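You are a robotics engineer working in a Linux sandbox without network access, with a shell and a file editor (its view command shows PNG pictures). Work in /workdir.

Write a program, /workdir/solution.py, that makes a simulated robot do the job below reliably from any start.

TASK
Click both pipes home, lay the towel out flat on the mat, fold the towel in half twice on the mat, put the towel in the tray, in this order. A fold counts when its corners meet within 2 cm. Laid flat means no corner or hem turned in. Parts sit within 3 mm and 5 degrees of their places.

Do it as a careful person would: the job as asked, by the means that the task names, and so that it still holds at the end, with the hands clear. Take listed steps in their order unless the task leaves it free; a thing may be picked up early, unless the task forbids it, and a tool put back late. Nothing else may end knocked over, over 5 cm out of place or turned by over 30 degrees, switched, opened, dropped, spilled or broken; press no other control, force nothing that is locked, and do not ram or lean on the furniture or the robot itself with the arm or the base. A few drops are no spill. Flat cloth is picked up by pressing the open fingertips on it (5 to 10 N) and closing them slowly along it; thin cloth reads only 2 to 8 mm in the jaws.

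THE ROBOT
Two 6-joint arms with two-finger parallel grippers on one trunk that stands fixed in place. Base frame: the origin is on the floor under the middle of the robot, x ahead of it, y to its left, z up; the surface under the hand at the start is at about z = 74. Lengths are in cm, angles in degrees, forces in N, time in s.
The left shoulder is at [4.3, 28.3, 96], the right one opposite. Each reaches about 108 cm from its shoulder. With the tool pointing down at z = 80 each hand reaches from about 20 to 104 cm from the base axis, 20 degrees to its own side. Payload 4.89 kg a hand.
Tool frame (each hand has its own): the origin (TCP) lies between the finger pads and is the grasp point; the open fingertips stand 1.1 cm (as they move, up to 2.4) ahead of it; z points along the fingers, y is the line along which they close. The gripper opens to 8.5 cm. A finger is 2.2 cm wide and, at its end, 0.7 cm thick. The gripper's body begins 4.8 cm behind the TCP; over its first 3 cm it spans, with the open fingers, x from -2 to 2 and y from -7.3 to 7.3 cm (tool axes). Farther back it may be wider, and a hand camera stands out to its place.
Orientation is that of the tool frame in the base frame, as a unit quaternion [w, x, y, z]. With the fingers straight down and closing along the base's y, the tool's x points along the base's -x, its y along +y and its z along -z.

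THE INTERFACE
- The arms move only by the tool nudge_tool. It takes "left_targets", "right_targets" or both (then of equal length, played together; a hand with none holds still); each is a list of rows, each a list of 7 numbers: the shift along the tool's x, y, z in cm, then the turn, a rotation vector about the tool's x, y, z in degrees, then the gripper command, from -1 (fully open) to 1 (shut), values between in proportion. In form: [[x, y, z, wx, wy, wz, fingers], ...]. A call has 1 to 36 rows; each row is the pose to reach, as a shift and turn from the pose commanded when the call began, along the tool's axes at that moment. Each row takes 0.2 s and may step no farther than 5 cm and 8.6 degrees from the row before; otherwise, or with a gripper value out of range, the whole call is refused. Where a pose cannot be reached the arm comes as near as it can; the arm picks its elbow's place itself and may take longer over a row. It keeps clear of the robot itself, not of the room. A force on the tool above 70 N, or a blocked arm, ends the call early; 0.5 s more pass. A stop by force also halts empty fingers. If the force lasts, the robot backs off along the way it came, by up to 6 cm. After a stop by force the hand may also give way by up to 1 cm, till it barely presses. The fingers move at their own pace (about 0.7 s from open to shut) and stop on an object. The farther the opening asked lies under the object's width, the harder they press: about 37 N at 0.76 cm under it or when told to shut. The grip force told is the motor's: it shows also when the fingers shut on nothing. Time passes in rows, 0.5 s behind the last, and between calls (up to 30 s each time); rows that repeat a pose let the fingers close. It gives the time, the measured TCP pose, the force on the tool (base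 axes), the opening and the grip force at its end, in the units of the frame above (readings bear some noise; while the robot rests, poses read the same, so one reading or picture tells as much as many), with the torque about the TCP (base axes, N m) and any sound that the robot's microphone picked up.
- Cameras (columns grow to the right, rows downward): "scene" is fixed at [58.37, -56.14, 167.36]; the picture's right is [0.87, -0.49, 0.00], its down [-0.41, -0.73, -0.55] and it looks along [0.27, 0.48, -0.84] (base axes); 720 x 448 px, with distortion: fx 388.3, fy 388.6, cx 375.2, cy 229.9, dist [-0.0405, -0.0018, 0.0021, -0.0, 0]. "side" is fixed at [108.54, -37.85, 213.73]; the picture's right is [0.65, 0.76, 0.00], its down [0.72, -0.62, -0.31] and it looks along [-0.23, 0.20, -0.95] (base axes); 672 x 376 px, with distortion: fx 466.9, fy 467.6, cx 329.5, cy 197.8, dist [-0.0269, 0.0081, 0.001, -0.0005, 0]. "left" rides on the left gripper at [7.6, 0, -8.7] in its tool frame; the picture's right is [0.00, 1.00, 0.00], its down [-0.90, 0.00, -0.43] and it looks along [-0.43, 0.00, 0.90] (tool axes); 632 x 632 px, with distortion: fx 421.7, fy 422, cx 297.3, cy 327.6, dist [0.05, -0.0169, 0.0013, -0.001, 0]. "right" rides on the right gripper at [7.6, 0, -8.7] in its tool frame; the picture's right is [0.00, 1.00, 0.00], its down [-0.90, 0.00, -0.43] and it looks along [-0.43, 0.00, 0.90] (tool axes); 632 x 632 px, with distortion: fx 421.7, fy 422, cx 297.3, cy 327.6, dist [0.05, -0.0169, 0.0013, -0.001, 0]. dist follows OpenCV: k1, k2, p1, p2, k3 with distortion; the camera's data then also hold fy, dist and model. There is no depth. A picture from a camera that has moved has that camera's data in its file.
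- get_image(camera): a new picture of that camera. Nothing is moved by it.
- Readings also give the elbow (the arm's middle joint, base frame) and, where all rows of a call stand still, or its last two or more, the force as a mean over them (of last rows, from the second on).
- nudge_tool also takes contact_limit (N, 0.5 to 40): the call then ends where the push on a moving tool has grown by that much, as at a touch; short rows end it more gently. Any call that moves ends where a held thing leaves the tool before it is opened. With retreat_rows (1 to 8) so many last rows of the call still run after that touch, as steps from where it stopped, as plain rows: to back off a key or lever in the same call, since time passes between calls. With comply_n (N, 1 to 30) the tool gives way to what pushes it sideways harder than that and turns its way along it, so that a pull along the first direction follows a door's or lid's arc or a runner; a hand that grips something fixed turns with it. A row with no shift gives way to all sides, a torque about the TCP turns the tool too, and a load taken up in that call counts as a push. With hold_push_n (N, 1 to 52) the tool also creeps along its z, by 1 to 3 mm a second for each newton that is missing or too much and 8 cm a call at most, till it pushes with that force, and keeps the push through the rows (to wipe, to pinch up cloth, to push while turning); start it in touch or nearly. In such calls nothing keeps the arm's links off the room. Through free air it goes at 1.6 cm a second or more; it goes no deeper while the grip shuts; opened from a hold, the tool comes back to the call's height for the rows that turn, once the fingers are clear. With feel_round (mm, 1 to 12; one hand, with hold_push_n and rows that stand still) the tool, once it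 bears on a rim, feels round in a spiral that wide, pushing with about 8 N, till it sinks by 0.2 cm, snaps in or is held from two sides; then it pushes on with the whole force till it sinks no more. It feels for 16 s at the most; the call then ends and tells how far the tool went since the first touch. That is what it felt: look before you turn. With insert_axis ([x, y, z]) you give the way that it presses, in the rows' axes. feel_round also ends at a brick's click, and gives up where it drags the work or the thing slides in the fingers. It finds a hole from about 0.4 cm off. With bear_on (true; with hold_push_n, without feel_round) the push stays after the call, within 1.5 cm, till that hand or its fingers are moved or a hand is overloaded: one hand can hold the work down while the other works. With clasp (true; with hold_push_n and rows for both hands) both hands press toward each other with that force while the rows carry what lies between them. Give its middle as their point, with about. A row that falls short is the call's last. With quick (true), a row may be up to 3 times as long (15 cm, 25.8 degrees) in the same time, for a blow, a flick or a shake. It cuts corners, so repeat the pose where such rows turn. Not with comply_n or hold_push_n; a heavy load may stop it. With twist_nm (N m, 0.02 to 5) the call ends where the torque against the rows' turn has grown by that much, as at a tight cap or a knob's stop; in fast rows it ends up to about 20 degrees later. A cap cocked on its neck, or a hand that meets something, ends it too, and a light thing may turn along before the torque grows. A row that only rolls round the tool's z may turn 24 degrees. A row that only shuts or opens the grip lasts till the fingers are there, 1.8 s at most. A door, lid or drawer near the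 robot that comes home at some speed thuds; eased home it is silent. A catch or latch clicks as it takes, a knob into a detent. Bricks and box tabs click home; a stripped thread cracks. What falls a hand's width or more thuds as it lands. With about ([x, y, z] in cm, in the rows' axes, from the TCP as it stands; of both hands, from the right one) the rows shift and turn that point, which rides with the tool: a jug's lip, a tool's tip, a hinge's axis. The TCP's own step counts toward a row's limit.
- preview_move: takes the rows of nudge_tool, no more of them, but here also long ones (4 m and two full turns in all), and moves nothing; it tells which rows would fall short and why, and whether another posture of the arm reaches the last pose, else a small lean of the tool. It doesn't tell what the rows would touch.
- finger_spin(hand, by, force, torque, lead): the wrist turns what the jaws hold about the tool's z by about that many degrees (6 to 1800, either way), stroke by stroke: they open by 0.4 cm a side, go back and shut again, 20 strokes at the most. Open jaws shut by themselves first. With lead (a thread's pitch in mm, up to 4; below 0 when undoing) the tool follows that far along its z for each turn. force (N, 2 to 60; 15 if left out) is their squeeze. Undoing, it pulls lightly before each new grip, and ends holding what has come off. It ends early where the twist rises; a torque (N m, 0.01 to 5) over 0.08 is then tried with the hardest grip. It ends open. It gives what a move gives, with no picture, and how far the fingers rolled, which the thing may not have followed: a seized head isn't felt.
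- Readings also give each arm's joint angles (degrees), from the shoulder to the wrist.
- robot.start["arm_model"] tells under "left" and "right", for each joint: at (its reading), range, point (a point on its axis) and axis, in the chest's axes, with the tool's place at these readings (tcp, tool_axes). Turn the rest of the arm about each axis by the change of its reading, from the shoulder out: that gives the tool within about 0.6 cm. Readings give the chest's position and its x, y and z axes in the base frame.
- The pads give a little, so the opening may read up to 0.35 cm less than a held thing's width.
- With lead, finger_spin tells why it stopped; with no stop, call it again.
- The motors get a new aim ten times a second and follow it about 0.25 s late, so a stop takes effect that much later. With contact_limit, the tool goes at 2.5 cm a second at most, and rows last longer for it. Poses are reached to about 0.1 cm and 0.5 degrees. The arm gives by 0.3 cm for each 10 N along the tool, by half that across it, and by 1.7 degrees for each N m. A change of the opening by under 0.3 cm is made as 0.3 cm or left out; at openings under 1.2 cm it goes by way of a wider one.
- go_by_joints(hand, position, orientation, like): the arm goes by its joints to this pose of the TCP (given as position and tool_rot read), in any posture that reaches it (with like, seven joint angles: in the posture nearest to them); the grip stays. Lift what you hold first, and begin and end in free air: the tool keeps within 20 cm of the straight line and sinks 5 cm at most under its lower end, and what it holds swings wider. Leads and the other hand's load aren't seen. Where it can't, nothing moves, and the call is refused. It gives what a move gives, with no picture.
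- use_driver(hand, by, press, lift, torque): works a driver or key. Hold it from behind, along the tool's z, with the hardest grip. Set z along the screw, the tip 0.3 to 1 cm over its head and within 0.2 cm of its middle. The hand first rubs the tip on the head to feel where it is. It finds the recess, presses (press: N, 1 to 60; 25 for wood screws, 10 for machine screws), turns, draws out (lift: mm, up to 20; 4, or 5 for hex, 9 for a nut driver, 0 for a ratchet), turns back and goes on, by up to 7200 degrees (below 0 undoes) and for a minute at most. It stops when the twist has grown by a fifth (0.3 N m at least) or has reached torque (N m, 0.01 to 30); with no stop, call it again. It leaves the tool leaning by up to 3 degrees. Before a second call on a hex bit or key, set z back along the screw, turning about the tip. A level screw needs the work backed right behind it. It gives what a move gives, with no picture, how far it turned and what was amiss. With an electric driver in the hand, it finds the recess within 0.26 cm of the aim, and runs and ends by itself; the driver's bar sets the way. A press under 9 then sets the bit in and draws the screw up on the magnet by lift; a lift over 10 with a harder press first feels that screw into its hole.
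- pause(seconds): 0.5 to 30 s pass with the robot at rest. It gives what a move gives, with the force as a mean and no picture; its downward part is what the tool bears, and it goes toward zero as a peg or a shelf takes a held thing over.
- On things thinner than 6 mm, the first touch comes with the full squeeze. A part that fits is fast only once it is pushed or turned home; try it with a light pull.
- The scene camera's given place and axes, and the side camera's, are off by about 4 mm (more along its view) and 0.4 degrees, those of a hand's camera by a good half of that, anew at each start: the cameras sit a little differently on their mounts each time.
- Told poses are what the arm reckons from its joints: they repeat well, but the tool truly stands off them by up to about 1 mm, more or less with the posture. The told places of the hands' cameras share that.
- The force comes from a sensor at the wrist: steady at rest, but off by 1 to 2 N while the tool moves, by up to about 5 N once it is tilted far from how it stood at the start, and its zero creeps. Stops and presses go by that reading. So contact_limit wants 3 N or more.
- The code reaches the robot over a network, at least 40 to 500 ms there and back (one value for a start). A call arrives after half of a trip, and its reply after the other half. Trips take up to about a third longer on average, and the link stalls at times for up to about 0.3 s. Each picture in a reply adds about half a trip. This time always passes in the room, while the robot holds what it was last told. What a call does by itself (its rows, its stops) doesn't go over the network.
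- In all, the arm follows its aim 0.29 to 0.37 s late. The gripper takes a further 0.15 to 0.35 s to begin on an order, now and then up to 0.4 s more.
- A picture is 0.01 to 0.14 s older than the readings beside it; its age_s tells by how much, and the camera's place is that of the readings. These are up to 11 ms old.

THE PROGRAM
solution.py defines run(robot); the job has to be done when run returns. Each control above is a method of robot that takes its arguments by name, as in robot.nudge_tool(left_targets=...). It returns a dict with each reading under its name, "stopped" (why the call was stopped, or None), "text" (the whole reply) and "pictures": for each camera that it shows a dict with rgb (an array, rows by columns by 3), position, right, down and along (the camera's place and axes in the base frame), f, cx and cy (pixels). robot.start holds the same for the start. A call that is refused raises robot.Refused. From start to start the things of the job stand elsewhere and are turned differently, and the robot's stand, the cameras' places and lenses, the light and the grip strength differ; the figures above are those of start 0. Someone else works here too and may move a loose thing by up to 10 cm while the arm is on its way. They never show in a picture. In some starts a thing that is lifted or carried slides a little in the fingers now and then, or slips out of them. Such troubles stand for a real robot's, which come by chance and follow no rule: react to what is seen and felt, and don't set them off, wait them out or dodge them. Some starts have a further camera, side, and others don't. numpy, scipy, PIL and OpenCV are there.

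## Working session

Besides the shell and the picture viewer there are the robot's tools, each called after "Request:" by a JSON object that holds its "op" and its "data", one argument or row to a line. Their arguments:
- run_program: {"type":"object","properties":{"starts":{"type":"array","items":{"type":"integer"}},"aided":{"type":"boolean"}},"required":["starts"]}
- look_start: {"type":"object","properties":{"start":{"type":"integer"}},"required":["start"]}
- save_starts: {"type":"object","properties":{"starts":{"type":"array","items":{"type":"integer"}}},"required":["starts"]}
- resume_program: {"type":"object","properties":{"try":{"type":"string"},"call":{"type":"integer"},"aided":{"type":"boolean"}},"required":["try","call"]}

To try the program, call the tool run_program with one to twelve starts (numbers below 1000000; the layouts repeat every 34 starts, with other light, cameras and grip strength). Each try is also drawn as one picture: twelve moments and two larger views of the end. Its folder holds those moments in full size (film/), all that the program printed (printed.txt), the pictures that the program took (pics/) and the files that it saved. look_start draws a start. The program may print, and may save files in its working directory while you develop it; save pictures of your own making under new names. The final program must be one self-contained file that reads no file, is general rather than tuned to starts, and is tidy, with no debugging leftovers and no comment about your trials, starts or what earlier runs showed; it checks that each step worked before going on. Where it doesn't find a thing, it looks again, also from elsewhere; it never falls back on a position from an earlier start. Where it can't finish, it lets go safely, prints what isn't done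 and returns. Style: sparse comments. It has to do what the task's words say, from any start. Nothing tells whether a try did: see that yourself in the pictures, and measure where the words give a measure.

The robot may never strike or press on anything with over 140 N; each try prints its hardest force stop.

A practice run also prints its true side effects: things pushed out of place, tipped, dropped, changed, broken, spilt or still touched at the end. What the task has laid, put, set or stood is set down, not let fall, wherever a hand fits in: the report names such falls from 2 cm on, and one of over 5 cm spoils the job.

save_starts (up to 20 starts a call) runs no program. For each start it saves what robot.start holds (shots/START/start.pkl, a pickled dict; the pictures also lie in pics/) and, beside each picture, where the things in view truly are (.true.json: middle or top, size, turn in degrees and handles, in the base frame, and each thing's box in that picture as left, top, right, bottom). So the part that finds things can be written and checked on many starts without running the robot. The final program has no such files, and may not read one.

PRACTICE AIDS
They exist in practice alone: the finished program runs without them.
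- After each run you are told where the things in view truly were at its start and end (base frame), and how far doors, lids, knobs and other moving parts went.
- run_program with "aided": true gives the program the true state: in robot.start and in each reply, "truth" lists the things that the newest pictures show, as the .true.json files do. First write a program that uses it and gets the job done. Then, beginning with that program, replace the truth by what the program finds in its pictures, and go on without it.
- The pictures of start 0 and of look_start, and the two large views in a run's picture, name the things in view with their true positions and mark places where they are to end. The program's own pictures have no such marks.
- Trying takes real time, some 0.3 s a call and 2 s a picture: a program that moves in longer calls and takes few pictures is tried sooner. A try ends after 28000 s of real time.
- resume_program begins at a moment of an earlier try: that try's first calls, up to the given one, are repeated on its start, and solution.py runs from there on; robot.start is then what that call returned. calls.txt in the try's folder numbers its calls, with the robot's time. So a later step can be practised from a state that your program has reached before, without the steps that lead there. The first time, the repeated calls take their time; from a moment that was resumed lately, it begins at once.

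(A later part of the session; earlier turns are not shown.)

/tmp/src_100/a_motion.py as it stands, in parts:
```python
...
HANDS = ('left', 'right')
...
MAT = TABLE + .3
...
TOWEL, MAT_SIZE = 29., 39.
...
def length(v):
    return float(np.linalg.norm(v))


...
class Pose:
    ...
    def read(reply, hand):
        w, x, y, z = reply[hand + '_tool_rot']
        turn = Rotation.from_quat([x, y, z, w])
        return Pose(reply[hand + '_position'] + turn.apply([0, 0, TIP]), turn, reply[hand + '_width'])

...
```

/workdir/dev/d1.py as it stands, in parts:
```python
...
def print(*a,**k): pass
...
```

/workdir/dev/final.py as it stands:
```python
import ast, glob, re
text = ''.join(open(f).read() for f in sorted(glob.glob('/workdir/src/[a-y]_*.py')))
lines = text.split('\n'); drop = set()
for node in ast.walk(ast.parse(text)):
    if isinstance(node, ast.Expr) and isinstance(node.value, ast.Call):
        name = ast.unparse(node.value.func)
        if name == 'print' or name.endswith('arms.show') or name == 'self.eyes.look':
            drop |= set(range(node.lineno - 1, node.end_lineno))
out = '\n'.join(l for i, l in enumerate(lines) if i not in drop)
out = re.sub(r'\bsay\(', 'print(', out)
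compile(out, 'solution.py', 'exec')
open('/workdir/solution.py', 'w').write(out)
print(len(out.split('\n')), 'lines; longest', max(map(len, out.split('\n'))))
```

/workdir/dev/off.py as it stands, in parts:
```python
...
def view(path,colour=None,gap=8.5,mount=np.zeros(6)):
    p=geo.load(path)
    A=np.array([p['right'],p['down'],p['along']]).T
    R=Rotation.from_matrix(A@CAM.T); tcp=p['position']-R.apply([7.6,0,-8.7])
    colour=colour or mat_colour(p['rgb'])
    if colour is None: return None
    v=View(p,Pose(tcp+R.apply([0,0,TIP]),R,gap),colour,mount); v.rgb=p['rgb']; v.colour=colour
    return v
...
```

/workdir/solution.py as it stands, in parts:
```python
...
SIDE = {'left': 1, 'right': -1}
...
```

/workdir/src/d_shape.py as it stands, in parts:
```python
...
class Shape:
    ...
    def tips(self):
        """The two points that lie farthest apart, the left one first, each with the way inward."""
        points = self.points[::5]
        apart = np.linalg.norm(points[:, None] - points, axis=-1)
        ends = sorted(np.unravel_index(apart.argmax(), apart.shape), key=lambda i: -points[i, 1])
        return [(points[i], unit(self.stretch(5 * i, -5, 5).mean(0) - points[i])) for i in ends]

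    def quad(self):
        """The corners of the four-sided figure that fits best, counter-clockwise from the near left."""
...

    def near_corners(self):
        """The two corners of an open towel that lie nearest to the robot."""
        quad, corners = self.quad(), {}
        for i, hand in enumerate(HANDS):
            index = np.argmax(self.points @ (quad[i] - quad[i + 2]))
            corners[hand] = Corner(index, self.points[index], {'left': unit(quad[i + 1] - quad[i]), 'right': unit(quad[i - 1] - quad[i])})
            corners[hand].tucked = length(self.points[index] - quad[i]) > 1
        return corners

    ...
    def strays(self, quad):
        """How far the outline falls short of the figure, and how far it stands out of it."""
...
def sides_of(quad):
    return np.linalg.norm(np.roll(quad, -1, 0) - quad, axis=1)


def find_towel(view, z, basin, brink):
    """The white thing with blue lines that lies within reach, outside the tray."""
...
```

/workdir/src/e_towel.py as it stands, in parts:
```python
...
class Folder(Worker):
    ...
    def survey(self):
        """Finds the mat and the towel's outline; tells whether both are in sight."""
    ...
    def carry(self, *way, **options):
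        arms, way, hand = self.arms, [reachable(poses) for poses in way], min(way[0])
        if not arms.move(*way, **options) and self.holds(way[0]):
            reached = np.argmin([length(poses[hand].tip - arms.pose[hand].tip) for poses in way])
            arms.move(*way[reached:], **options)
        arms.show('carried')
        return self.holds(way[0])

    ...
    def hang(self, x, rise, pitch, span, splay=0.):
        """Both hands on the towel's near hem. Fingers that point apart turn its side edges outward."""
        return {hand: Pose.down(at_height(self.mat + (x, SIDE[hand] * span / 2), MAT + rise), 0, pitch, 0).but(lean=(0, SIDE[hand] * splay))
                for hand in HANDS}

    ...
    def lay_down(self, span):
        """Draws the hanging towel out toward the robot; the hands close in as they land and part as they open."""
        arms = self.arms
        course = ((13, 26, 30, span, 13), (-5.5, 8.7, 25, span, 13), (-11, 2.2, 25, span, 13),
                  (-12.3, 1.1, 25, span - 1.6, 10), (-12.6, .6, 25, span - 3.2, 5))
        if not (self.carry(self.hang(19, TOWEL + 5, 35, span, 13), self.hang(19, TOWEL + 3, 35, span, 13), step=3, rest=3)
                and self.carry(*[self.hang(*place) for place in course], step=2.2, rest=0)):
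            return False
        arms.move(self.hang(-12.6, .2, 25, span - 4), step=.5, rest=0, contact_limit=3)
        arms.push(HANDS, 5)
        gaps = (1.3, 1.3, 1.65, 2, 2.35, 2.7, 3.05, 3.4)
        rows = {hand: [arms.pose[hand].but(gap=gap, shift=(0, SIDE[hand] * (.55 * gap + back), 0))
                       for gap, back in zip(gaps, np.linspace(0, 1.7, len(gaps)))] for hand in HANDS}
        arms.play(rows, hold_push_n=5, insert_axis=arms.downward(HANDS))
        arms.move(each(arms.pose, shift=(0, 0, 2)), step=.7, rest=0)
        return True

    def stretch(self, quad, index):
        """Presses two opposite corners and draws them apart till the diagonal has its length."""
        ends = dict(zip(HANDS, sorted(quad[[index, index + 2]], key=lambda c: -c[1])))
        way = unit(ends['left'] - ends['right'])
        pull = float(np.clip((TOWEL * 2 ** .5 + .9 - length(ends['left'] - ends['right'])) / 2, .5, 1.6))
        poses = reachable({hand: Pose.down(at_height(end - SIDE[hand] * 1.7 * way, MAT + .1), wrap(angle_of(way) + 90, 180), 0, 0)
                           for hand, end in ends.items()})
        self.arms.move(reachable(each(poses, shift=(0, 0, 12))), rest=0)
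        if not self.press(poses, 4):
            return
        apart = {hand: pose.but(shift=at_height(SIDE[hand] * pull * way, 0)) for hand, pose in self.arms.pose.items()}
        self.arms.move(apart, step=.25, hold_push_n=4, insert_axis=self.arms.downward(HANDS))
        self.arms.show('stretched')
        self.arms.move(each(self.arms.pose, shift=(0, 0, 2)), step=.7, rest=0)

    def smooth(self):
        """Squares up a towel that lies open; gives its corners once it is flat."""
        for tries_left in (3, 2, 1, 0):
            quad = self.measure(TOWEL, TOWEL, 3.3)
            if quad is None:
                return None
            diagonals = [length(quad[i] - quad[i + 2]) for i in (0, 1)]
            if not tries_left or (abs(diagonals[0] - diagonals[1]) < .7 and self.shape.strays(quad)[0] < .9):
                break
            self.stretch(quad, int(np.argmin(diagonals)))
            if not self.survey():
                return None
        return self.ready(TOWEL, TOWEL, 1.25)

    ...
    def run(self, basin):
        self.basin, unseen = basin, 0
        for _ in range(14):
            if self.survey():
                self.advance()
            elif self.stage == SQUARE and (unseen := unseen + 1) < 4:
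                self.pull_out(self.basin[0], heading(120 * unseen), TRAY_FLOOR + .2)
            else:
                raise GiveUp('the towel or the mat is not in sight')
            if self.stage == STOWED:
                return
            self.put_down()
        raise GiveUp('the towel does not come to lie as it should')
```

Request:
{"op": "run_program", "data": {
  "starts": [174,175,177,167,155,147,165,159,151,171,172,157],
  "aided": true
}}

```text
start 174: the program ran to its end; ended at 104 s after 50 calls; force stops 0; side effects: none; picture: runs/109_start174/film.png
truly, at the start (base frame, cm): overflow pipe middle [94.6, -25.7, 76.6], turned 178.0 degrees; overflow pipe middle [94.4, -32.7, 76.6], turned 178.0 degrees; towel middle [77.6, 34.7, 75.7], its own corners [[74.4, 43.0, 74.1], [81.9, 38.4, 74.1], [79.9, 20.9, 74.5], [66.4, 36.3, 74.2]], 32% lying open; mat top [79.0, 1.7, 74.3], turned -90.0 degrees; wet tray top [73.1, -32.8, 74.4], turned -90.0 degrees; tray middle [76.0, -32.8, 75.4], turned -90.0 degrees; pipe holder middle [94.5, -29.2, 74.8], turned -92.0 degrees
truly, at the end (base frame, cm): overflow pipe middle [94.6, -25.7, 76.6], turned 178.0 degrees; overflow pipe middle [94.4, -32.7, 76.6], turned 178.0 degrees; towel middle [78.0, 3.1, 74.4], its own corners [[91.6, 18.9, 74.7], [93.9, -10.4, 74.4], [64.2, -12.2, 74.4], [63.7, 16.9, 74.4]], 99% lying open; mat top [79.0, 1.7, 74.3], turned -90.0 degrees; wet tray top [73.1, -32.8, 74.4], turned -90.0 degrees

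start 175: the program ran to its end; ended at 76 s after 40 calls; force stops 0; side effects: none; picture: runs/109_start175/film.png
truly, at the start (base frame, cm): overflow pipe middle [94.8, -26.8, 76.6], turned 176.0 degrees; overflow pipe middle [94.4, -33.8, 76.6], turned 176.0 degrees; towel middle [77.6, 34.7, 75.7], its own corners [[74.4, 43.0, 74.1], [81.9, 38.4, 74.1], [79.9, 20.9, 74.5], [66.4, 36.4, 74.2]], 32% lying open; mat top [79.0, 1.7, 74.3], turned -90.0 degrees; wet tray top [73.2, -32.8, 74.4], turned -90.0 degrees; tray middle [76.0, -32.8, 75.4], turned -90.0 degrees
truly, at the end (base frame, cm): overflow pipe middle [94.8, -26.8, 76.6], turned 176.0 degrees; overflow pipe middle [94.4, -33.8, 76.6], turned 176.0 degrees; towel middle [78.3, 1.4, 74.5], its own corners [[93.7, 15.7, 74.7], [91.8, -13.2, 74.4], [64.2, -12.1, 74.4], [64.3, 16.0, 74.4]], 96% lying open; mat top [79.0, 1.7, 74.3], turned -90.0 degrees; wet tray top [73.2, -32.8, 74.4], turned -90.0 degrees

start 177: the program ran to its end; ended at 110 s after 50 calls; force stops 0; side effects: none; picture: runs/109_start177/film.png
truly, at the start (base frame, cm): overflow pipe middle [95.0, -28.1, 76.6], turned 178.0 degrees; overflow pipe middle [94.8, -35.1, 76.6], turned 178.0 degrees; towel middle [77.6, 34.7, 75.7], its own corners [[74.4, 43.0, 74.1], [81.9, 38.4, 74.1], [79.9, 20.9, 74.5], [66.4, 36.3, 74.2]], 32% lying open; mat top [79.0, 1.7, 74.3], turned -90.0 degrees; wet tray top [73.1, -32.8, 74.4], turned -90.0 degrees; tray middle [76.0, -32.8, 75.4], turned -90.0 degrees; pipe holder middle [94.9, -31.6, 74.8], turned -92.0 degrees
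truly, at the end (base frame, cm): overflow pipe middle [95.0, -28.1, 76.6], turned 178.0 degrees; overflow pipe middle [94.8, -35.1, 76.6], turned 178.0 degrees; towel middle [79.0, 1.8, 74.4], its own corners [[93.5, 17.1, 74.7], [93.9, -12.5, 74.4], [64.3, -12.7, 74.4], [63.8, 15.7, 74.4]], 100% lying open; mat top [79.0, 1.7, 74.3], turned -90.0 degrees; wet tray top [73.1, -32.8, 74.4], turned -90.0 degrees

start 167: the program ran to its end; ended at 90 s after 50 calls; force stops 0; side effects: none; picture: runs/109_start167/film.png
truly, at the start (base frame, cm): overflow pipe middle [95.2, -25.7, 76.6], turned 171.0 degrees; overflow pipe middle [94.2, -32.6, 76.6], turned 171.0 degrees; towel middle [77.6, 34.7, 75.7], its own corners [[74.4, 43.0, 74.1], [81.9, 38.4, 74.1], [79.9, 20.9, 74.5], [66.4, 36.3, 74.2]], 32% lying open; mat top [79.0, 1.7, 74.3], turned -90.0 degrees; wet tray top [73.1, -32.8, 74.4], turned -90.0 degrees
truly, at the end (base frame, cm): overflow pipe middle [95.2, -25.7, 76.6], turned 171.0 degrees; overflow pipe middle [94.2, -32.6, 76.6], turned 171.0 degrees; towel middle [78.3, 2.8, 74.4], its own corners [[92.7, 18.2, 74.7], [93.6, -11.4, 74.4], [63.8, -12.2, 74.4], [62.9, 17.1, 74.4]], 100% lying open; mat top [79.0, 1.7, 74.3], turned -90.0 degrees; wet tray top [73.1, -32.8, 74.4], turned -90.0 degrees

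start 155: the program ran to its end; ended at 116 s after 59 calls; force stops 0; side effects: none; picture: runs/109_start155/film.png
truly, at the start (base frame, cm): overflow pipe middle [94.8, -23.2, 76.6], turned -174.0 degrees; overflow pipe middle [95.6, -30.2, 76.6], turned -174.0 degrees; towel middle [77.6, 34.7, 75.7], its own corners [[74.4, 43.0, 74.1], [81.9, 38.4, 74.1], [79.9, 20.9, 74.5], [66.4, 36.3, 74.2]], 32% lying open; mat top [79.0, 1.7, 74.3], turned -90.0 degrees; wet tray top [73.1, -32.8, 74.4], turned -90.0 degrees
truly, at the end (base frame, cm): overflow pipe middle [94.8, -23.2, 76.6], turned -174.0 degrees; overflow pipe middle [95.6, -30.2, 76.6], turned -174.0 degrees; towel middle [78.5, 2.7, 74.4], its own corners [[92.6, 18.5, 74.7], [93.9, -10.9, 74.4], [64.4, -12.6, 74.4], [63.1, 16.4, 74.4]], 99% lying open; mat top [79.0, 1.7, 74.3], turned -90.0 degrees; wet tray top [73.1, -32.8, 74.4], turned -90.0 degrees

start 147: the program ran to its end; ended at 103 s after 50 calls; force stops 0; side effects: none; picture: runs/109_start147/film.png
truly, at the start (base frame, cm): overflow pipe middle [95.5, -29.3, 76.6], turned -178.0 degrees; overflow pipe middle [95.7, -36.3, 76.6], turned -178.0 degrees; towel middle [77.6, 34.7, 75.7], its own corners [[74.4, 43.0, 74.1], [81.9, 38.4, 74.1], [79.9, 20.9, 74.5], [66.4, 36.3, 74.2]], 32% lying open; mat top [79.0, 1.7, 74.3], turned -90.0 degrees; wet tray top [73.1, -32.8, 74.4], turned -90.0 degrees; tray middle [76.0, -32.8, 75.4], turned -90.0 degrees
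truly, at the end (base frame, cm): overflow pipe middle [95.5, -29.3, 76.6], turned -178.0 degrees; overflow pipe middle [95.7, -36.3, 76.6], turned -178.0 degrees; towel middle [78.3, 2.5, 74.4], its own corners [[92.8, 17.7, 74.7], [93.3, -11.8, 74.4], [63.7, -12.3, 74.7], [63.1, 17.0, 74.4]], 99% lying open; mat top [79.0, 1.7, 74.3], turned -90.0 degrees; wet tray top [73.1, -32.8, 74.4], turned -90.0 degrees

start 165: the program ran to its end; ended at 110 s after 50 calls; force stops 0; side effects: none; picture: runs/109_start165/film.png
truly, at the start (base frame, cm): overflow pipe middle [94.7, -25.6, 76.6], turned -178.0 degrees; overflow pipe middle [94.9, -32.6, 76.6], turned -178.0 degrees; towel middle [77.6, 34.7, 75.7], its own corners [[74.4, 43.0, 74.1], [81.9, 38.4, 74.1], [79.9, 20.9, 74.5], [66.4, 36.4, 74.2]], 32% lying open; mat top [79.0, 1.7, 74.3], turned -90.0 degrees; wet tray top [73.2, -32.8, 74.4], turned -90.0 degrees; tray middle [76.0, -32.8, 75.4], turned -90.0 degrees; pipe holder middle [94.8, -29.1, 74.8], turned -88.0 degrees
truly, at the end (base frame, cm): overflow pipe middle [94.7, -25.6, 76.6], turned -178.0 degrees; overflow pipe middle [94.9, -32.6, 76.6], turned -178.0 degrees; towel middle [78.8, 2.2, 74.4], its own corners [[93.5, 17.4, 74.7], [93.6, -12.0, 74.4], [63.9, -12.4, 74.6], [63.8, 16.7, 74.4]], 100% lying open; mat top [79.0, 1.7, 74.3], turned -90.0 degrees; wet tray top [73.2, -32.8, 74.4], turned -90.0 degrees

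start 159: the program ran to its end; ended at 101 s after 50 calls; force stops 0; side effects: none; picture: runs/109_start159/film.png
truly, at the start (base frame, cm): overflow pipe middle [96.9, -27.3, 76.6], turned 174.0 degrees; overflow pipe middle [96.2, -34.2, 76.6], turned 174.0 degrees; towel middle [77.6, 34.7, 75.7], its own corners [[74.4, 43.0, 74.1], [81.9, 38.4, 74.1], [79.9, 20.9, 74.5], [66.4, 36.3, 74.2]], 32% lying open; mat top [79.0, 1.7, 74.3], turned -90.0 degrees; wet tray top [73.1, -32.8, 74.4], turned -90.0 degrees; tray middle [76.0, -32.8, 75.4], turned -90.0 degrees; pipe holder middle [96.5, -30.8, 74.8], turned -96.0 degrees
truly, at the end (base frame, cm): overflow pipe middle [96.9, -27.3, 76.6], turned 174.0 degrees; overflow pipe middle [96.2, -34.2, 76.6], turned 174.0 degrees; towel middle [78.3, 2.1, 74.4], its own corners [[92.9, 17.4, 74.7], [93.3, -11.9, 74.5], [63.7, -12.4, 74.4], [63.2, 16.4, 74.5]], 100% lying open; mat top [79.0, 1.7, 74.3], turned -90.0 degrees; wet tray top [73.1, -32.8, 74.4], turned -90.0 degrees

start 151: the program ran to its end; ended at 106 s after 49 calls; force stops 0; side effects: none; picture: runs/109_start151/film.png
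truly, at the start (base frame, cm): overflow pipe middle [97.0, -29.1, 76.6], turned 174.0 degrees; overflow pipe middle [96.2, -36.0, 76.6], turned 174.0 degrees; towel middle [77.6, 34.7, 75.7], its own corners [[74.4, 43.0, 74.1], [81.9, 38.4, 74.1], [79.9, 20.9, 74.5], [66.4, 36.3, 74.2]], 32% lying open; mat top [79.0, 1.7, 74.3], turned -90.0 degrees; wet tray top [73.1, -32.8, 74.4], turned -90.0 degrees
truly, at the end (base frame, cm): overflow pipe middle [97.0, -29.1, 76.6], turned 174.0 degrees; overflow pipe middle [96.2, -36.0, 76.6], turned 174.0 degrees; towel middle [78.7, 2.3, 74.4], its own corners [[93.2, 17.6, 74.7], [93.8, -11.6, 74.5], [64.2, -12.7, 74.4], [63.6, 16.6, 74.4]], 100% lying open; mat top [79.0, 1.7, 74.3], turned -90.0 degrees; wet tray top [73.1, -32.8, 74.4], turned -90.0 degrees

start 171: the program ran to its end; ended at 114 s after 59 calls; force stops 0; side effects: none; picture: runs/109_start171/film.png
truly, at the start (base frame, cm): overflow pipe middle [95.9, -28.2, 76.6], turned 179.0 degrees; overflow pipe middle [95.7, -35.2, 76.6], turned 179.0 degrees; towel middle [77.6, 34.7, 75.7], its own corners [[74.4, 43.0, 74.1], [81.9, 38.4, 74.1], [79.9, 20.9, 74.5], [66.4, 36.4, 74.2]], 32% lying open; mat top [79.0, 1.7, 74.3], turned -90.0 degrees; wet tray top [73.2, -32.8, 74.4], turned -90.0 degrees; tray middle [76.0, -32.8, 75.4], turned -90.0 degrees
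truly, at the end (base frame, cm): overflow pipe middle [95.9, -28.2, 76.6], turned 179.0 degrees; overflow pipe middle [95.7, -35.2, 76.6], turned 179.0 degrees; towel middle [78.5, 1.3, 74.4], its own corners [[94.1, 15.5, 74.6], [92.5, -13.6, 74.4], [63.3, -12.5, 74.5], [64.4, 16.6, 74.4]], 99% lying open; mat top [79.0, 1.7, 74.3], turned -90.0 degrees; wet tray top [73.2, -32.8, 74.4], turned -90.0 degrees

start 172: the program did not end by itself; ended at 167 s after 67 calls; force stops 0; side effects: wick is still touched; picture: runs/109_start172/film.png
truly, at the start (base frame, cm): overflow pipe middle [96.7, -25.8, 76.6], turned 174.0 degrees; overflow pipe middle [96.0, -32.8, 76.6], turned 174.0 degrees; towel middle [77.6, 34.7, 75.7], its own corners [[74.4, 43.0, 74.1], [81.9, 38.4, 74.1], [79.9, 20.9, 74.5], [66.4, 36.3, 74.2]], 32% lying open; mat top [79.0, 1.7, 74.3], turned -90.0 degrees; wet tray top [73.1, -32.8, 74.4], turned -90.0 degrees; tray middle [76.0, -32.8, 75.4], turned -90.0 degrees
truly, at the end (base frame, cm): overflow pipe middle [96.7, -25.8, 76.6], turned 174.0 degrees; overflow pipe middle [96.0, -32.8, 76.6], turned 174.0 degrees; towel middle [79.3, 1.7, 74.6], its own corners [[93.1, 17.3, 74.4], [93.1, -12.4, 74.4], [65.3, -9.2, 74.4], [64.5, 11.8, 74.4]], 88% lying open; mat top [79.0, 1.7, 74.3], turned -90.0 degrees; wet tray top [73.1, -32.8, 74.4], turned -90.0 degrees; tray middle [76.0, -32.8, 75.4], turned -90.0 degrees; pipe holder middle [96.3, -29.3, 74.8], turned -96.0 degrees
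WATCHDOG

start 157: the program ran to its end; ended at 118 s after 51 calls; force stops 0; side effects: none; picture: runs/109_start157/film.png
truly, at the start (base frame, cm): overflow pipe middle [96.7, -26.7, 76.6], turned 170.0 degrees; overflow pipe middle [95.5, -33.6, 76.6], turned 170.0 degrees; towel middle [77.6, 34.7, 75.7], its own corners [[74.4, 43.0, 74.1], [81.9, 38.4, 74.1], [79.9, 20.9, 74.5], [66.4, 36.3, 74.2]], 32% lying open; mat top [79.0, 1.7, 74.3], turned -90.0 degrees; wet tray top [73.1, -32.8, 74.4], turned -90.0 degrees
truly, at the end (base frame, cm): overflow pipe middle [96.7, -26.7, 76.6], turned 170.0 degrees; overflow pipe middle [95.5, -33.6, 76.6], turned 170.0 degrees; towel middle [78.9, 1.0, 74.5], its own corners [[93.6, 15.9, 74.7], [93.0, -12.8, 74.4], [64.0, -13.4, 74.7], [64.4, 15.4, 74.4]], 97% lying open; mat top [79.0, 1.7, 74.3], turned -90.0 degrees; wet tray top [73.1, -32.8, 74.4], turned -90.0 degrees
```

```bash
cd /workdir; for d in runs/109_start*; do echo "== $d $(grep -E '^span|^grip.* [1-9]' $d/log.txt | tr '\n' ' ')"; grep -hE "#R|NOT ARR|Error" $d/log.txt $d/printed.txt| cut -c1-140; done
```

```text
== runs/109_start147 span 22.1 
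#R spread0 z 74.9 D [28.7, 29.0, 28.6, 29.4, 41.6, 40.2] [0.5 0.7] 85.8
#R FLAT z 74.7 D [29.5, 29.6, 29.3, 29.7, 41.8, 41.7] [0.4 0.3] 102.6
== runs/109_start151 span 23.5 
#R spread0 z 74.7 D [28.5, 29.1, 28.7, 29.2, 41.9, 39.8] [0.5 0.3] 88.2
#R FLAT z 74.7 D [29.2, 29.6, 29.3, 29.6, 41.9, 41.3] [0.5 0.2] 105.4
== runs/109_start155 span 22.9 
#R spread0 z 74.7 D [28.8, 28.9, 27.6, 28.6, 41.8, 38.7] [1.5 0.5] 87.9
#R FLAT z 74.7 D [29.4, 29.5, 29.0, 29.6, 42.0, 41.2] [0.4 0.4] 115.9
== runs/109_start157 grip right 1 span 19.6 
   NOT ARRIVED 91.3 None {'left': [20.5, 1.7, 20.7], 'right': [19.3, -1.6, 19.7]}
   NOT ARRIVED 93.3 None {'left': [23.5, 1.5, 23.4], 'right': [22.6, -1.6, 22.5]}
#R spread0 z 74.7 D [28.7, 29.0, 28.8, 29.2, 41.6, 40.2] [0.7 0.9] 117.8
#R FLAT z 74.7 D [28.7, 29.0, 28.8, 29.2, 41.6, 40.2] [0.7 0.9] 117.8
== runs/109_start159 span 21.9 
#R spread0 z 74.7 D [28.6, 29.3, 28.1, 29.3, 41.5, 40.0] [0.7 0.6] 86.2
#R FLAT z 74.7 D [29.3, 29.6, 28.8, 29.7, 41.7, 41.3] [0.5 0.5] 100.6
== runs/109_start165 span 23.4 
#R spread0 z 74.8 D [28.8, 29.1, 28.3, 29.3, 41.9, 39.8] [0.7 0.7] 92.6
#R FLAT z 74.7 D [29.4, 29.7, 29.1, 29.7, 42.0, 41.4] [0.4 0.6] 109.1
== runs/109_start167 span 22.2 
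#R spread0 z 74.7 D [28.9, 28.9, 28.3, 29.2, 41.8, 39.7] [0.6 0.3] 75.7
#R FLAT z 74.7 D [29.6, 29.8, 29.3, 29.8, 41.9, 41.9] [0.4 0.2] 89.5
== runs/109_start171 span 20.8 
#R spread0 z 74.7 D [28.9, 28.3, 28.3, 29.0, 40.9, 40.0] [1.  0.2] 85.8
#R FLAT z 74.6 D [29.1, 29.2, 29.1, 29.7, 41.6, 41.3] [0.5 0.2] 113.6
== runs/109_start172 span 19.1 span 21.1 
   NOT ARRIVED 68.7 None {'left': [27.8, 1.6, 27.6], 'right': [27.1, -1.6, 27.0]}
   NOT ARRIVED 69.7 None {'left': [27.7, 1.6, 27.5], 'right': [27.1, -1.7, 26.9]}
#R spread0 z 74.4 D [28.9, 29.2, 28.5, 22.0, 36.7, 39.7] [0.8 0.4] 96.7
== runs/109_start174 span 22.5 
#R spread0 z 74.7 D [28.7, 29.1, 27.7, 27.1, 41.6, 38.0] [1.5 0.2] 89.2
#R FLAT z 74.7 D [29.4, 29.8, 29.1, 28.0, 41.4, 40.7] [0.8 0.4] 103.9
== runs/109_start175 span 20.8 
#R spread0 z 74.7 D [29.0, 27.6, 28.1, 29.4, 40.5, 40.1] [0.8 0.2] 75.8
#R FLAT z 74.7 D [29.0, 27.6, 28.1, 29.4, 40.5, 40.1] [0.8 0.2] 75.8
== runs/109_start177 span 22.0 
#R spread0 z 74.7 D [29.1, 29.2, 25.1, 29.5, 40.8, 39.0] [0.9 0.7] 96.3
#R FLAT z 74.7 D [29.6, 29.6, 28.4, 29.7, 41.7, 41.2] [0.5 0.4] 110.2
```

```bash
cd /workdir && python3 - <<'E'
import cv2,glob,numpy as np
t=[]
for s,idx in (('174',-2),('174',-1),('175',-1),('177',-2),('177',-1),('172',5)):
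    p=[x for x in sorted(glob.glob(f'runs/109_start{s}/pics/*.png')) if '/000_' not in x][idx]
    im=cv2.resize(cv2.imread(p)[60:460,100:500],None,fx=1.5,fy=1.5); cv2.putText(im,s+p[-14:-4],(5,20),0,.7,(0,255,255),2); t.append(im)
cv2.imwrite('dev/m.png',np.vstack([np.hstack(t[:3]),np.hstack(t[3:])]))
E
grep -E "TEXT|^pinched|^taut" runs/109_start172/log.txt | cut -c1-200 | head; grep -E "^measure" runs/109_start174/log.txt; grep -E "^pinched|^taut" runs/109_start157/log.txt | cut -c1-200
```

```text
pinched t 28.9 | r [77.42, 23.12, 75.92] F[0.1, 0.5, 1.1] w0.29  
taut t 39.3 | l [68.59, 35.97, 74.13] F[-0.1, -0.8, 5.4] w0.0 | r [76.19, 17.05, 78.03] F[-0.6, 0.4, 1.0] w0.26  stopped in row 4 (right hand): the force on the tool changed by as much as was asked; t
pinched t 56.7 | l [69.34, 34.5, 75.76] F[0.9, 0.0, -1.3] w0.26 | r [75.37, 18.95, 76.48] F[-0.3, 0.8, 1.1] w0.26  
   TEXT clock: 68.7 | left_position: [93.26, 10.38, 104.48] | left_tool_rot: [0.276, 0.031, 0.954, 0.11] | left_wrist_force: [1.1, 0.3, -1.6] | left_ft_torque: [-0.02, 0.06, 0.05] | left_width: 0.26 |
   TEXT clock: 69.7 | left_position: [93.14, 10.38, 104.36] | left_tool_rot: [0.275, 0.031, 0.955, 0.11] | left_wrist_force: [1.1, 0.6, -1.3] | left_ft_torque: [-0.09, 0.08, 0.01] | left_width: 0.26 |
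pinched t 129.4 | r [66.67, -9.89, 76.01] F[0.0, -0.3, 0.6] w0.26  
pinched t 147.8 | l [65.25, 11.64, 76.09] F[0.8, -1.9, -1.5] w0.26 | r [66.65, -9.83, 76.02] F[0.1, 2.2, 0.5] w0.26  
measure [[63.2, 14.8], [64.7, -13.4], [92.8, -10.6], [91.7, 18.4]] sides [28.2 28.3 29.  28.7] diag 39.0 41.7 strays [1.5 0.2] area 807
measure [[62.8, 15.4], [64.8, -12.8], [94.0, -11.2], [91.5, 18.2]] sides [28.3 29.3 29.5 28.9] diag 41.0 40.9 strays [0.8 0.4] area 838
measure [[62.8, 15.4], [64.8, -12.8], [94.0, -11.2], [91.5, 18.2]] sides [28.3 29.3 29.5 28.9] diag 41.0 40.9 strays [0.8 0.4] area 838
pinched t 29.5 | r [77.79, 22.8, 75.83] F[-1.0, -0.4, -0.6] w0.08  
pinched t 48.3 | r [77.53, 23.1, 75.36] F[-0.8, -0.5, -0.3] w0.24  
taut t 60.1 | l [68.1, 35.94, 74.14] F[0.2, -1.9, 6.7] w0.0 | r [76.4, 15.51, 78.01] F[-1.1, 0.6, -0.3] w0.24  stopped in row 8 (right hand): the force on the tool changed by as much as was asked; the
pinched t 77.9 | l [68.97, 34.63, 75.89] F[1.1, 1.5, -0.1] w0.24 | r [75.67, 17.36, 76.47] F[-1.0, -0.5, -0.1] w0.24  
```

View /workdir/dev/m.png

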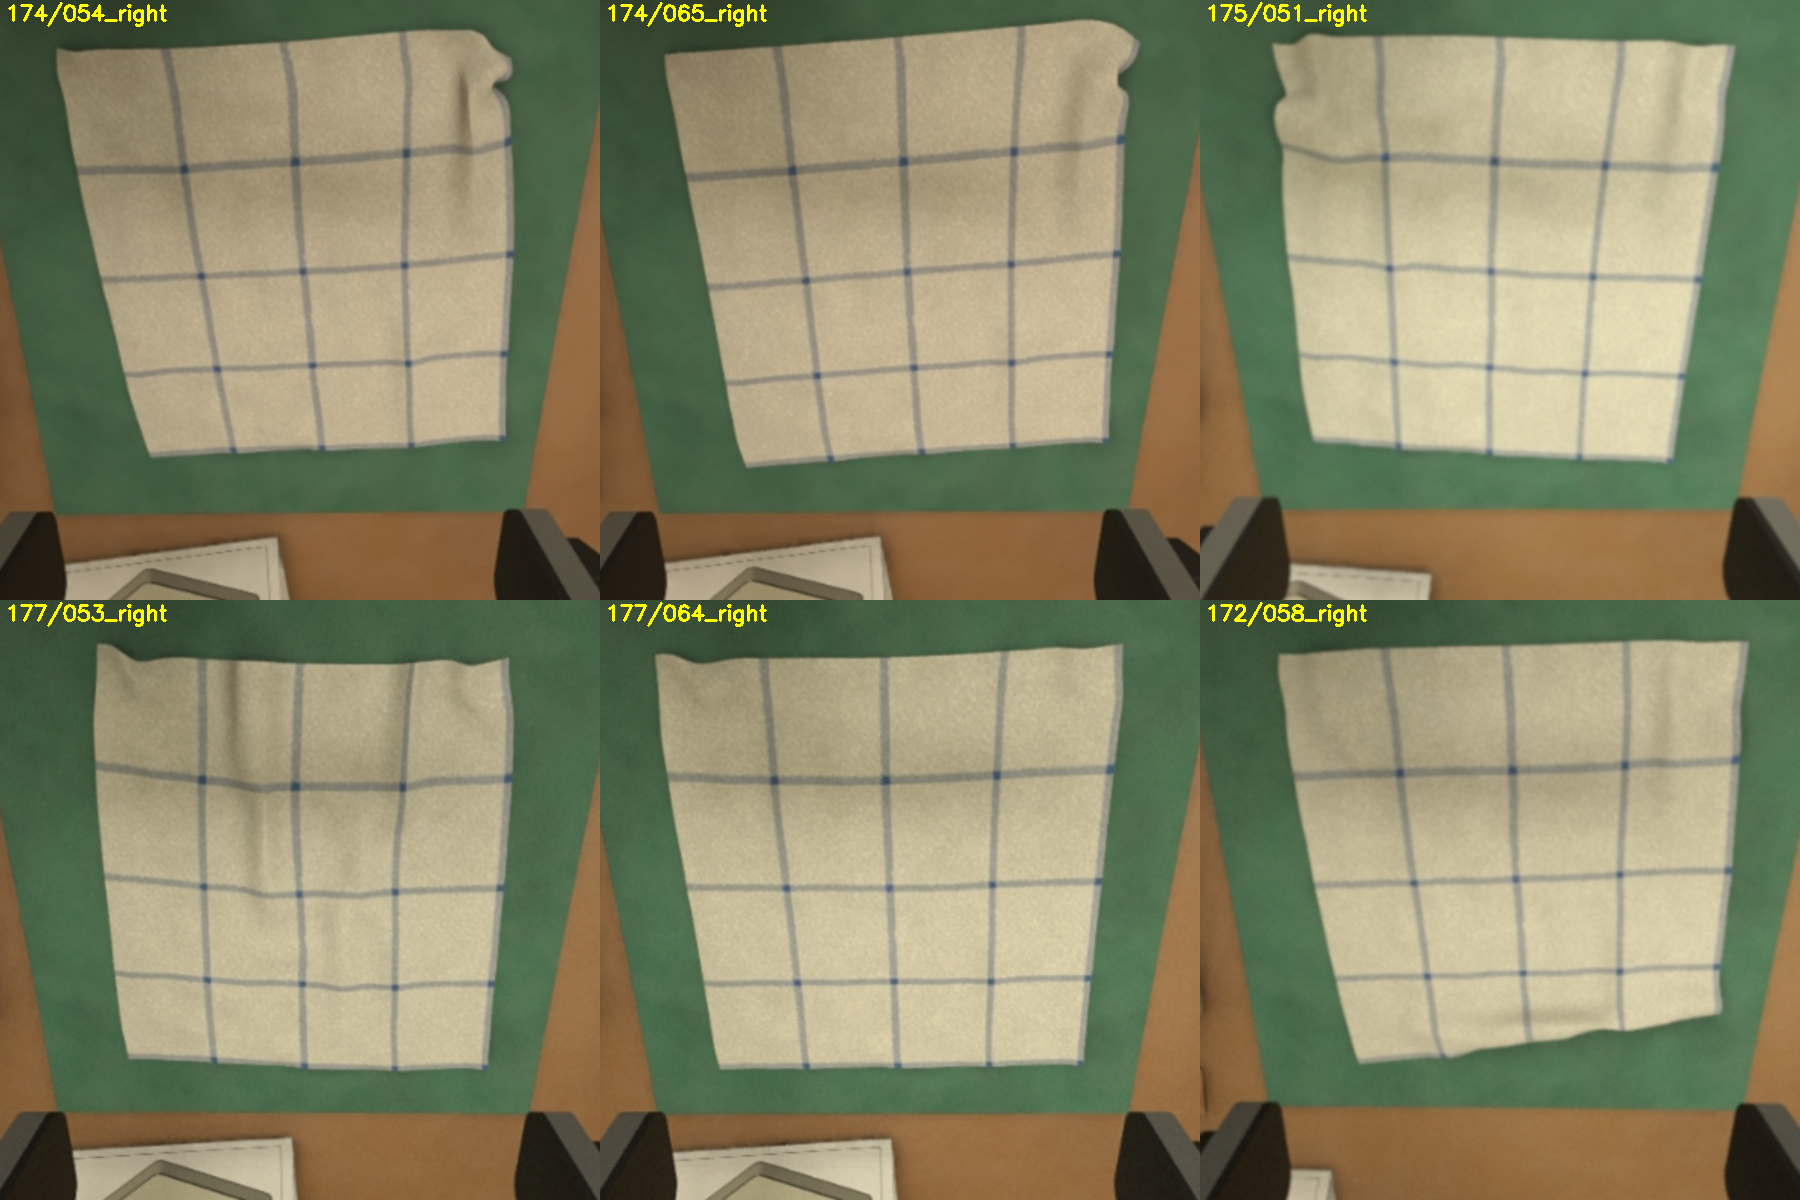

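```bash
cd /workdir && python3 - <<'E'
p='src/e_towel.py'
s=open(p).read()
old=s[s.index("        course = ((13, 26, 30, span, 13)"):s.index("                and self.carry(*[self.hang(*place)")]
s=s.replace(old,'''        splay = float(np.clip(2.7 * (span - 16.5), 0, 13))
        course = ((13, 26, 30, span, splay), (-5.5, 8.7, 25, span, splay), (-11, 2.2, 25, span, splay),
                  (-12.3, 1.1, 25, span - 1.6, .75 * splay), (-12.6, .6, 25, span - 3.2, .4 * splay))
        if not (self.carry(*[self.hang(19, TOWEL + rise, 35, span, splay) for rise in (5, 3)], step=3, rest=3)
''')
s=s.replace("""    def stretch(self, quad, index):
""","""    def stretch(self, corners):
""")
s=s.replace("sorted(quad[[index, index + 2]], key=","sorted(corners, key=")
old=s[s.index("            diagonals = [length(quad[i] - quad[i + 2])"):s.index("            if not self.survey():\n                return None\n        return self.ready")]
s=s.replace(old,'''            tips = self.shape.points[self.shape.outermost(quad)]
            diagonals = np.linalg.norm(tips[:2] - tips[2:], axis=1)
            print('tips', tips.round(1).tolist(), diagonals.round(1))
            if not tries_left or (np.ptp(diagonals) < .8 and self.shape.strays(quad)[0] < .75 and sides_of(quad).min() > TOWEL - .7):
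                break
            self.stretch(tips[diagonals.argmin()::2])
''')
s=s.replace("for _ in range(14):","for _ in range(18):")
open(p,'w').write(s)
p='src/d_shape.py'
s=open(p).read()
s=s.replace('''    def near_corners(self):''','''    def outermost(self, quad):
        """Where the outline comes farthest toward each corner of the figure."""
        return [np.argmax(self.points @ (quad[i] - quad[i - 2])) for i in range(4)]

    def near_corners(self):''')
s=s.replace('''        for i, hand in enumerate(HANDS):
            index = np.argmax(self.points @ (quad[i] - quad[i + 2]))
''','''        for i, (hand, index) in enumerate(zip(HANDS, self.outermost(quad))):
''')
open(p,'w').write(s)
E
sed -n '/def stretch/,/def take_tip/p' src/e_towel.py; cat dev/off.py | head -40; grep -h "^measure" runs/109_start*/log.txt | awk '{print}' | sed 's/.*sides/sides/' | awk '$NF>820' | uniq | head -30
```

```text
    def stretch(self, corners):
        """Presses two opposite corners and draws them apart till the diagonal has its length."""
        ends = dict(zip(HANDS, sorted(corners, key=lambda c: -c[1])))
        way = unit(ends['left'] - ends['right'])
        pull = float(np.clip((TOWEL * 2 ** .5 + .9 - length(ends['left'] - ends['right'])) / 2, .5, 1.6))
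        poses = reachable({hand: Pose.down(at_height(end - SIDE[hand] * 1.7 * way, MAT + .1), wrap(angle_of(way) + 90, 180), 0, 0)
                           for hand, end in ends.items()})
        self.arms.move(reachable(each(poses, shift=(0, 0, 12))), rest=0)
        if not self.press(poses, 4):
            return
        apart = {hand: pose.but(shift=at_height(SIDE[hand] * pull * way, 0)) for hand, pose in self.arms.pose.items()}
        self.arms.move(apart, step=.25, hold_push_n=4, insert_axis=self.arms.downward(HANDS))
        self.arms.show('stretched')
        self.arms.move(each(self.arms.pose, shift=(0, 0, 2)), step=.7, rest=0)

    def smooth(self):
        """Squares up a towel that lies open; gives its corners once it is flat."""
        for tries_left in (3, 2, 1, 0):
            quad = self.measure(TOWEL, TOWEL, 3.3)
            if quad is None:
                return None
            tips = self.shape.points[self.shape.outermost(quad)]
            diagonals = np.linalg.norm(tips[:2] - tips[2:], axis=1)
            print('tips', tips.round(1).tolist(), diagonals.round(1))
            if not tries_left or (np.ptp(diagonals) < .8 and self.shape.strays(quad)[0] < .75 and sides_of(quad).min() > TOWEL - .7):
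                break
            self.stretch(tips[diagonals.argmin()::2])
            if not self.survey():
                return None
        return self.ready(TOWEL, TOWEL, 1.25)

    def take_tip(self, hand, tip, way, z=TABLE + .3):
import sys,json,glob,re; sys.path.insert(0,'/workdir/dev')
import geo
for f in sorted(glob.glob('/workdir/src/[a-y]_*.py')): exec(open(f).read())
np.set_printoptions(precision=2,suppress=True,linewidth=200)
CAM=np.array([[0,-.9026,-.4305],[1,0,0],[0,-.4305,.9026]])
def view(path,colour=None,gap=8.5,mount=np.zeros(6)):
    p=geo.load(path)
    A=np.array([p['right'],p['down'],p['along']]).T
    R=Rotation.from_matrix(A@CAM.T); tcp=p['position']-R.apply([7.6,0,-8.7])
    colour=colour or mat_colour(p['rgb'])
    if colour is None: return None
    v=View(p,Pose(tcp+R.apply([0,0,TIP]),R,gap),colour,mount); v.rgb=p['rgb']; v.colour=colour
    return v
def paint(v):
    im=np.zeros_like(v.rgb)
    for n,c in dict(mat=(0,120,0),white=(230,230,230),blue=(255,80,0),table=(40,80,130),orange=(0,140,255)).items(): im[v.shows[n]]=c
    d=v.black(); im[d]=im[d]//4+np.array([60,0,60],np.uint8)
    im[v.hidden]=im[v.hidden]//2+np.array([0,0,90],np.uint8)
    return im
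sides [29.2 28.9 29.2 29.1] diag 41.3 41.1 strays [0.4 0.3] area 848
sides [29.6 28.5 28.7 29.1] diag 40.1 41.8 strays [0.5 0.3] area 837
sides [29.7 29.2 29.3 29.2] diag 41.3 41.7 strays [0.5 0.2] area 861
sides [29.1 28.  28.8 29.3] diag 40.0 41.5 strays [1.5 0.5] area 822
sides [29.1 28.6 29.1 29. ] diag 40.5 41.5 strays [0.9 0.5] area 837
sides [29.4 28.8 29.3 29.3] diag 41.2 41.4 strays [0.4 0.4] area 854
sides [29.  28.1 29.  29.2] diag 40.4 41.1 strays [0.7 0.9] area 831
sides [29.3 28.3 29.  29.3] diag 40.2 41.6 strays [0.7 0.6] area 835
sides [29.4 28.7 29.3 29.4] diag 41.1 41.5 strays [0.5 0.5] area 853
sides [28.9 27.8 28.8 29.4] diag 40.0 41.2 strays [0.7 0.7] area 822
sides [29.3 28.7 29.2 29.3] diag 41.2 41.2 strays [0.4 0.6] area 849
sides [29.2 29.  29.2 29.1] diag 41.2 41.2 strays [0.4 0.2] area 848
sides [29.1 28.3 28.9 29.3] diag 40.9 40.9 strays [1.  0.2] area 829
sides [29.1 28.5 29.1 29.4] diag 40.8 41.3 strays [1.  0.2] area 837
sides [29.2 28.8 29.1 29.2] diag 41.1 41.2 strays [0.5 0.2] area 845
sides [28.3 29.3 29.5 28.9] diag 41.0 40.9 strays [0.8 0.4] area 838
sides [28.3 28.  29.2 29.6] diag 40.4 41.0 strays [0.8 0.2] area 821
sides [29.2 29.  29.5 29.4] diag 41.2 41.5 strays [0.5 0.4] area 855
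```

```bash
cd /workdir && cat > dev/d6.py <<'E'
exec(open('/workdir/dev/off.py').read())
import io,contextlib
for s in '147 151 155 174 175 177 171'.split():
    for p in [x for x in sorted(glob.glob(f'/workdir/runs/109_start{s}/pics/*right.png')) if '/000_' not in x][-2:]:
        v=view(p)
        with contextlib.redirect_stdout(io.StringIO()): sh=v and find_towel(v,MAT+.2,(np.array([73.1,-32.8]),0.),None)
        if not sh or sh.area<700: continue
        q=sh.quad(); t=sh.points[sh.outermost(q)]
        print(s,p[-13:-10],np.linalg.norm(t[:2]-t[2:],axis=1),np.linalg.norm(q[:2]-q[2:],axis=1),np.linalg.norm(t-q,axis=1), {h:(c.at,c.tucked) for h,c in sh.near_corners().items()})
E
python3 dev/d6.py
```

```text
147 054 [39.22 41.15] [39.78 41.23] [0.22 0.85 0.52 0.4 ] {'left': (array([64.  , 16.27]), False), 'right': (array([ 63.9 , -12.15]), False)}
147 066 [40.9  41.14] [41.29 41.07] [0.01 0.34 0.48 0.16] {'left': (array([63.45, 16.71]), False), 'right': (array([ 63.9 , -12.27]), False)}
151 054 [39.27 41.45] [40.17 41.82] [0.57 0.64 0.54 0.09] {'left': (array([64.23, 15.82]), False), 'right': (array([ 64.05, -12.69]), False)}
151 066 [40.74 41.54] [41.31 41.71] [0.19 0.41 0.5  0.17] {'left': (array([63.56, 16.3 ]), False), 'right': (array([ 64.15, -12.79]), False)}
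155 066 [39.34 41.37] [40.5  41.47] [0.82 0.58 0.43 0.03] {'left': (array([64.09, 15.91]), False), 'right': (array([ 64.64, -12.04]), False)}
155 077 [40.51 41.53] [41.25 41.48] [0.36 0.39 0.41 0.11] {'left': (array([63.61, 16.28]), False), 'right': (array([ 65.02, -12.47]), False)}
174 054 [37.15 40.97] [39.07 41.67] [1.73 0.59 0.63 0.43] {'left': (array([64.89, 14.64]), True), 'right': (array([ 64.52, -12.78]), False)}
174 065 [39.96 40.71] [41.05 40.96] [1.24 0.22 0.5  0.14] {'left': (array([63.98, 15.81]), True), 'right': (array([ 64.83, -12.61]), False)}
175 051 [39.34 39.86] [40.38 40.97] [0.44 0.76 0.66 0.4 ] {'left': (array([64.45, 15.98]), False), 'right': (array([ 64.31, -11.7 ]), False)}
177 053 [38.31 40.31] [39.33 41.22] [0.93 1.11 0.59 0.64] {'left': (array([65.02, 14.56]), False), 'right': (array([ 64.35, -10.36]), True)}
177 064 [40.67 41.25] [41.25 41.51] [0.39 0.71 0.33 0.07] {'left': (array([64.2 , 15.43]), False), 'right': (array([ 64.7 , -12.72]), False)}
171 064 [39.34 41.  ] [40.8  41.28] [0.93 0.32 0.68 0.06] {'left': (array([64.74, 15.62]), False), 'right': (array([ 63.22, -12.57]), False)}
171 075 [40.43 41.  ] [41.11 41.22] [0.23 0.32 0.6  0.09] {'left': (array([64.39, 16.29]), False), 'right': (array([ 63.21, -12.55]), False)}
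```

```bash
cd /workdir && python3 - <<'E'
p='src/e_towel.py'
s=open(p).read()
old=s[s.index("            diagonals = np.linalg.norm(tips[:2] - tips[2:], axis=1)"):s.index("            if not self.survey():\n                return None\n        return self.ready")]
s=s.replace(old,'''            skew, blunt = np.ptp(np.linalg.norm(quad[:2] - quad[2:], axis=1)), np.linalg.norm(tips - quad, axis=1).max()
            print('tips', tips.round(1).tolist(), round(skew, 1), round(blunt, 1))
            if not tries_left or (skew < .7 and max(blunt, self.shape.strays(quad)[0]) < .9 and sides_of(quad).min() > TOWEL - .7):
                break
            self.stretch(min(tips[::2], tips[1::2], key=lambda ends: length(ends[0] - ends[1])))
''')
s=s.replace("TOWEL * 2 ** .5 + .9 - length","TOWEL * 2 ** .5 + .3 - length").replace("end - SIDE[hand] * 1.7 * way, MAT + .1","end - SIDE[hand] * 1.5 * way, MAT + .1")
open(p,'w').write(s)
E
rm -rf /tmp/src_110; cp -r src /tmp/src_110; python3 dev/final.py; cp solution.py /tmp/solution_110.py; python3 -m pyflakes solution.py 2>/dev/null | head; grep -n "print\|open(" solution.py
```

```text
1415 lines; longest 145
1411:        print(f'Stopped: {reason}. Not done: {", ".join(step for step, done in steps.items() if not done)}.')
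```

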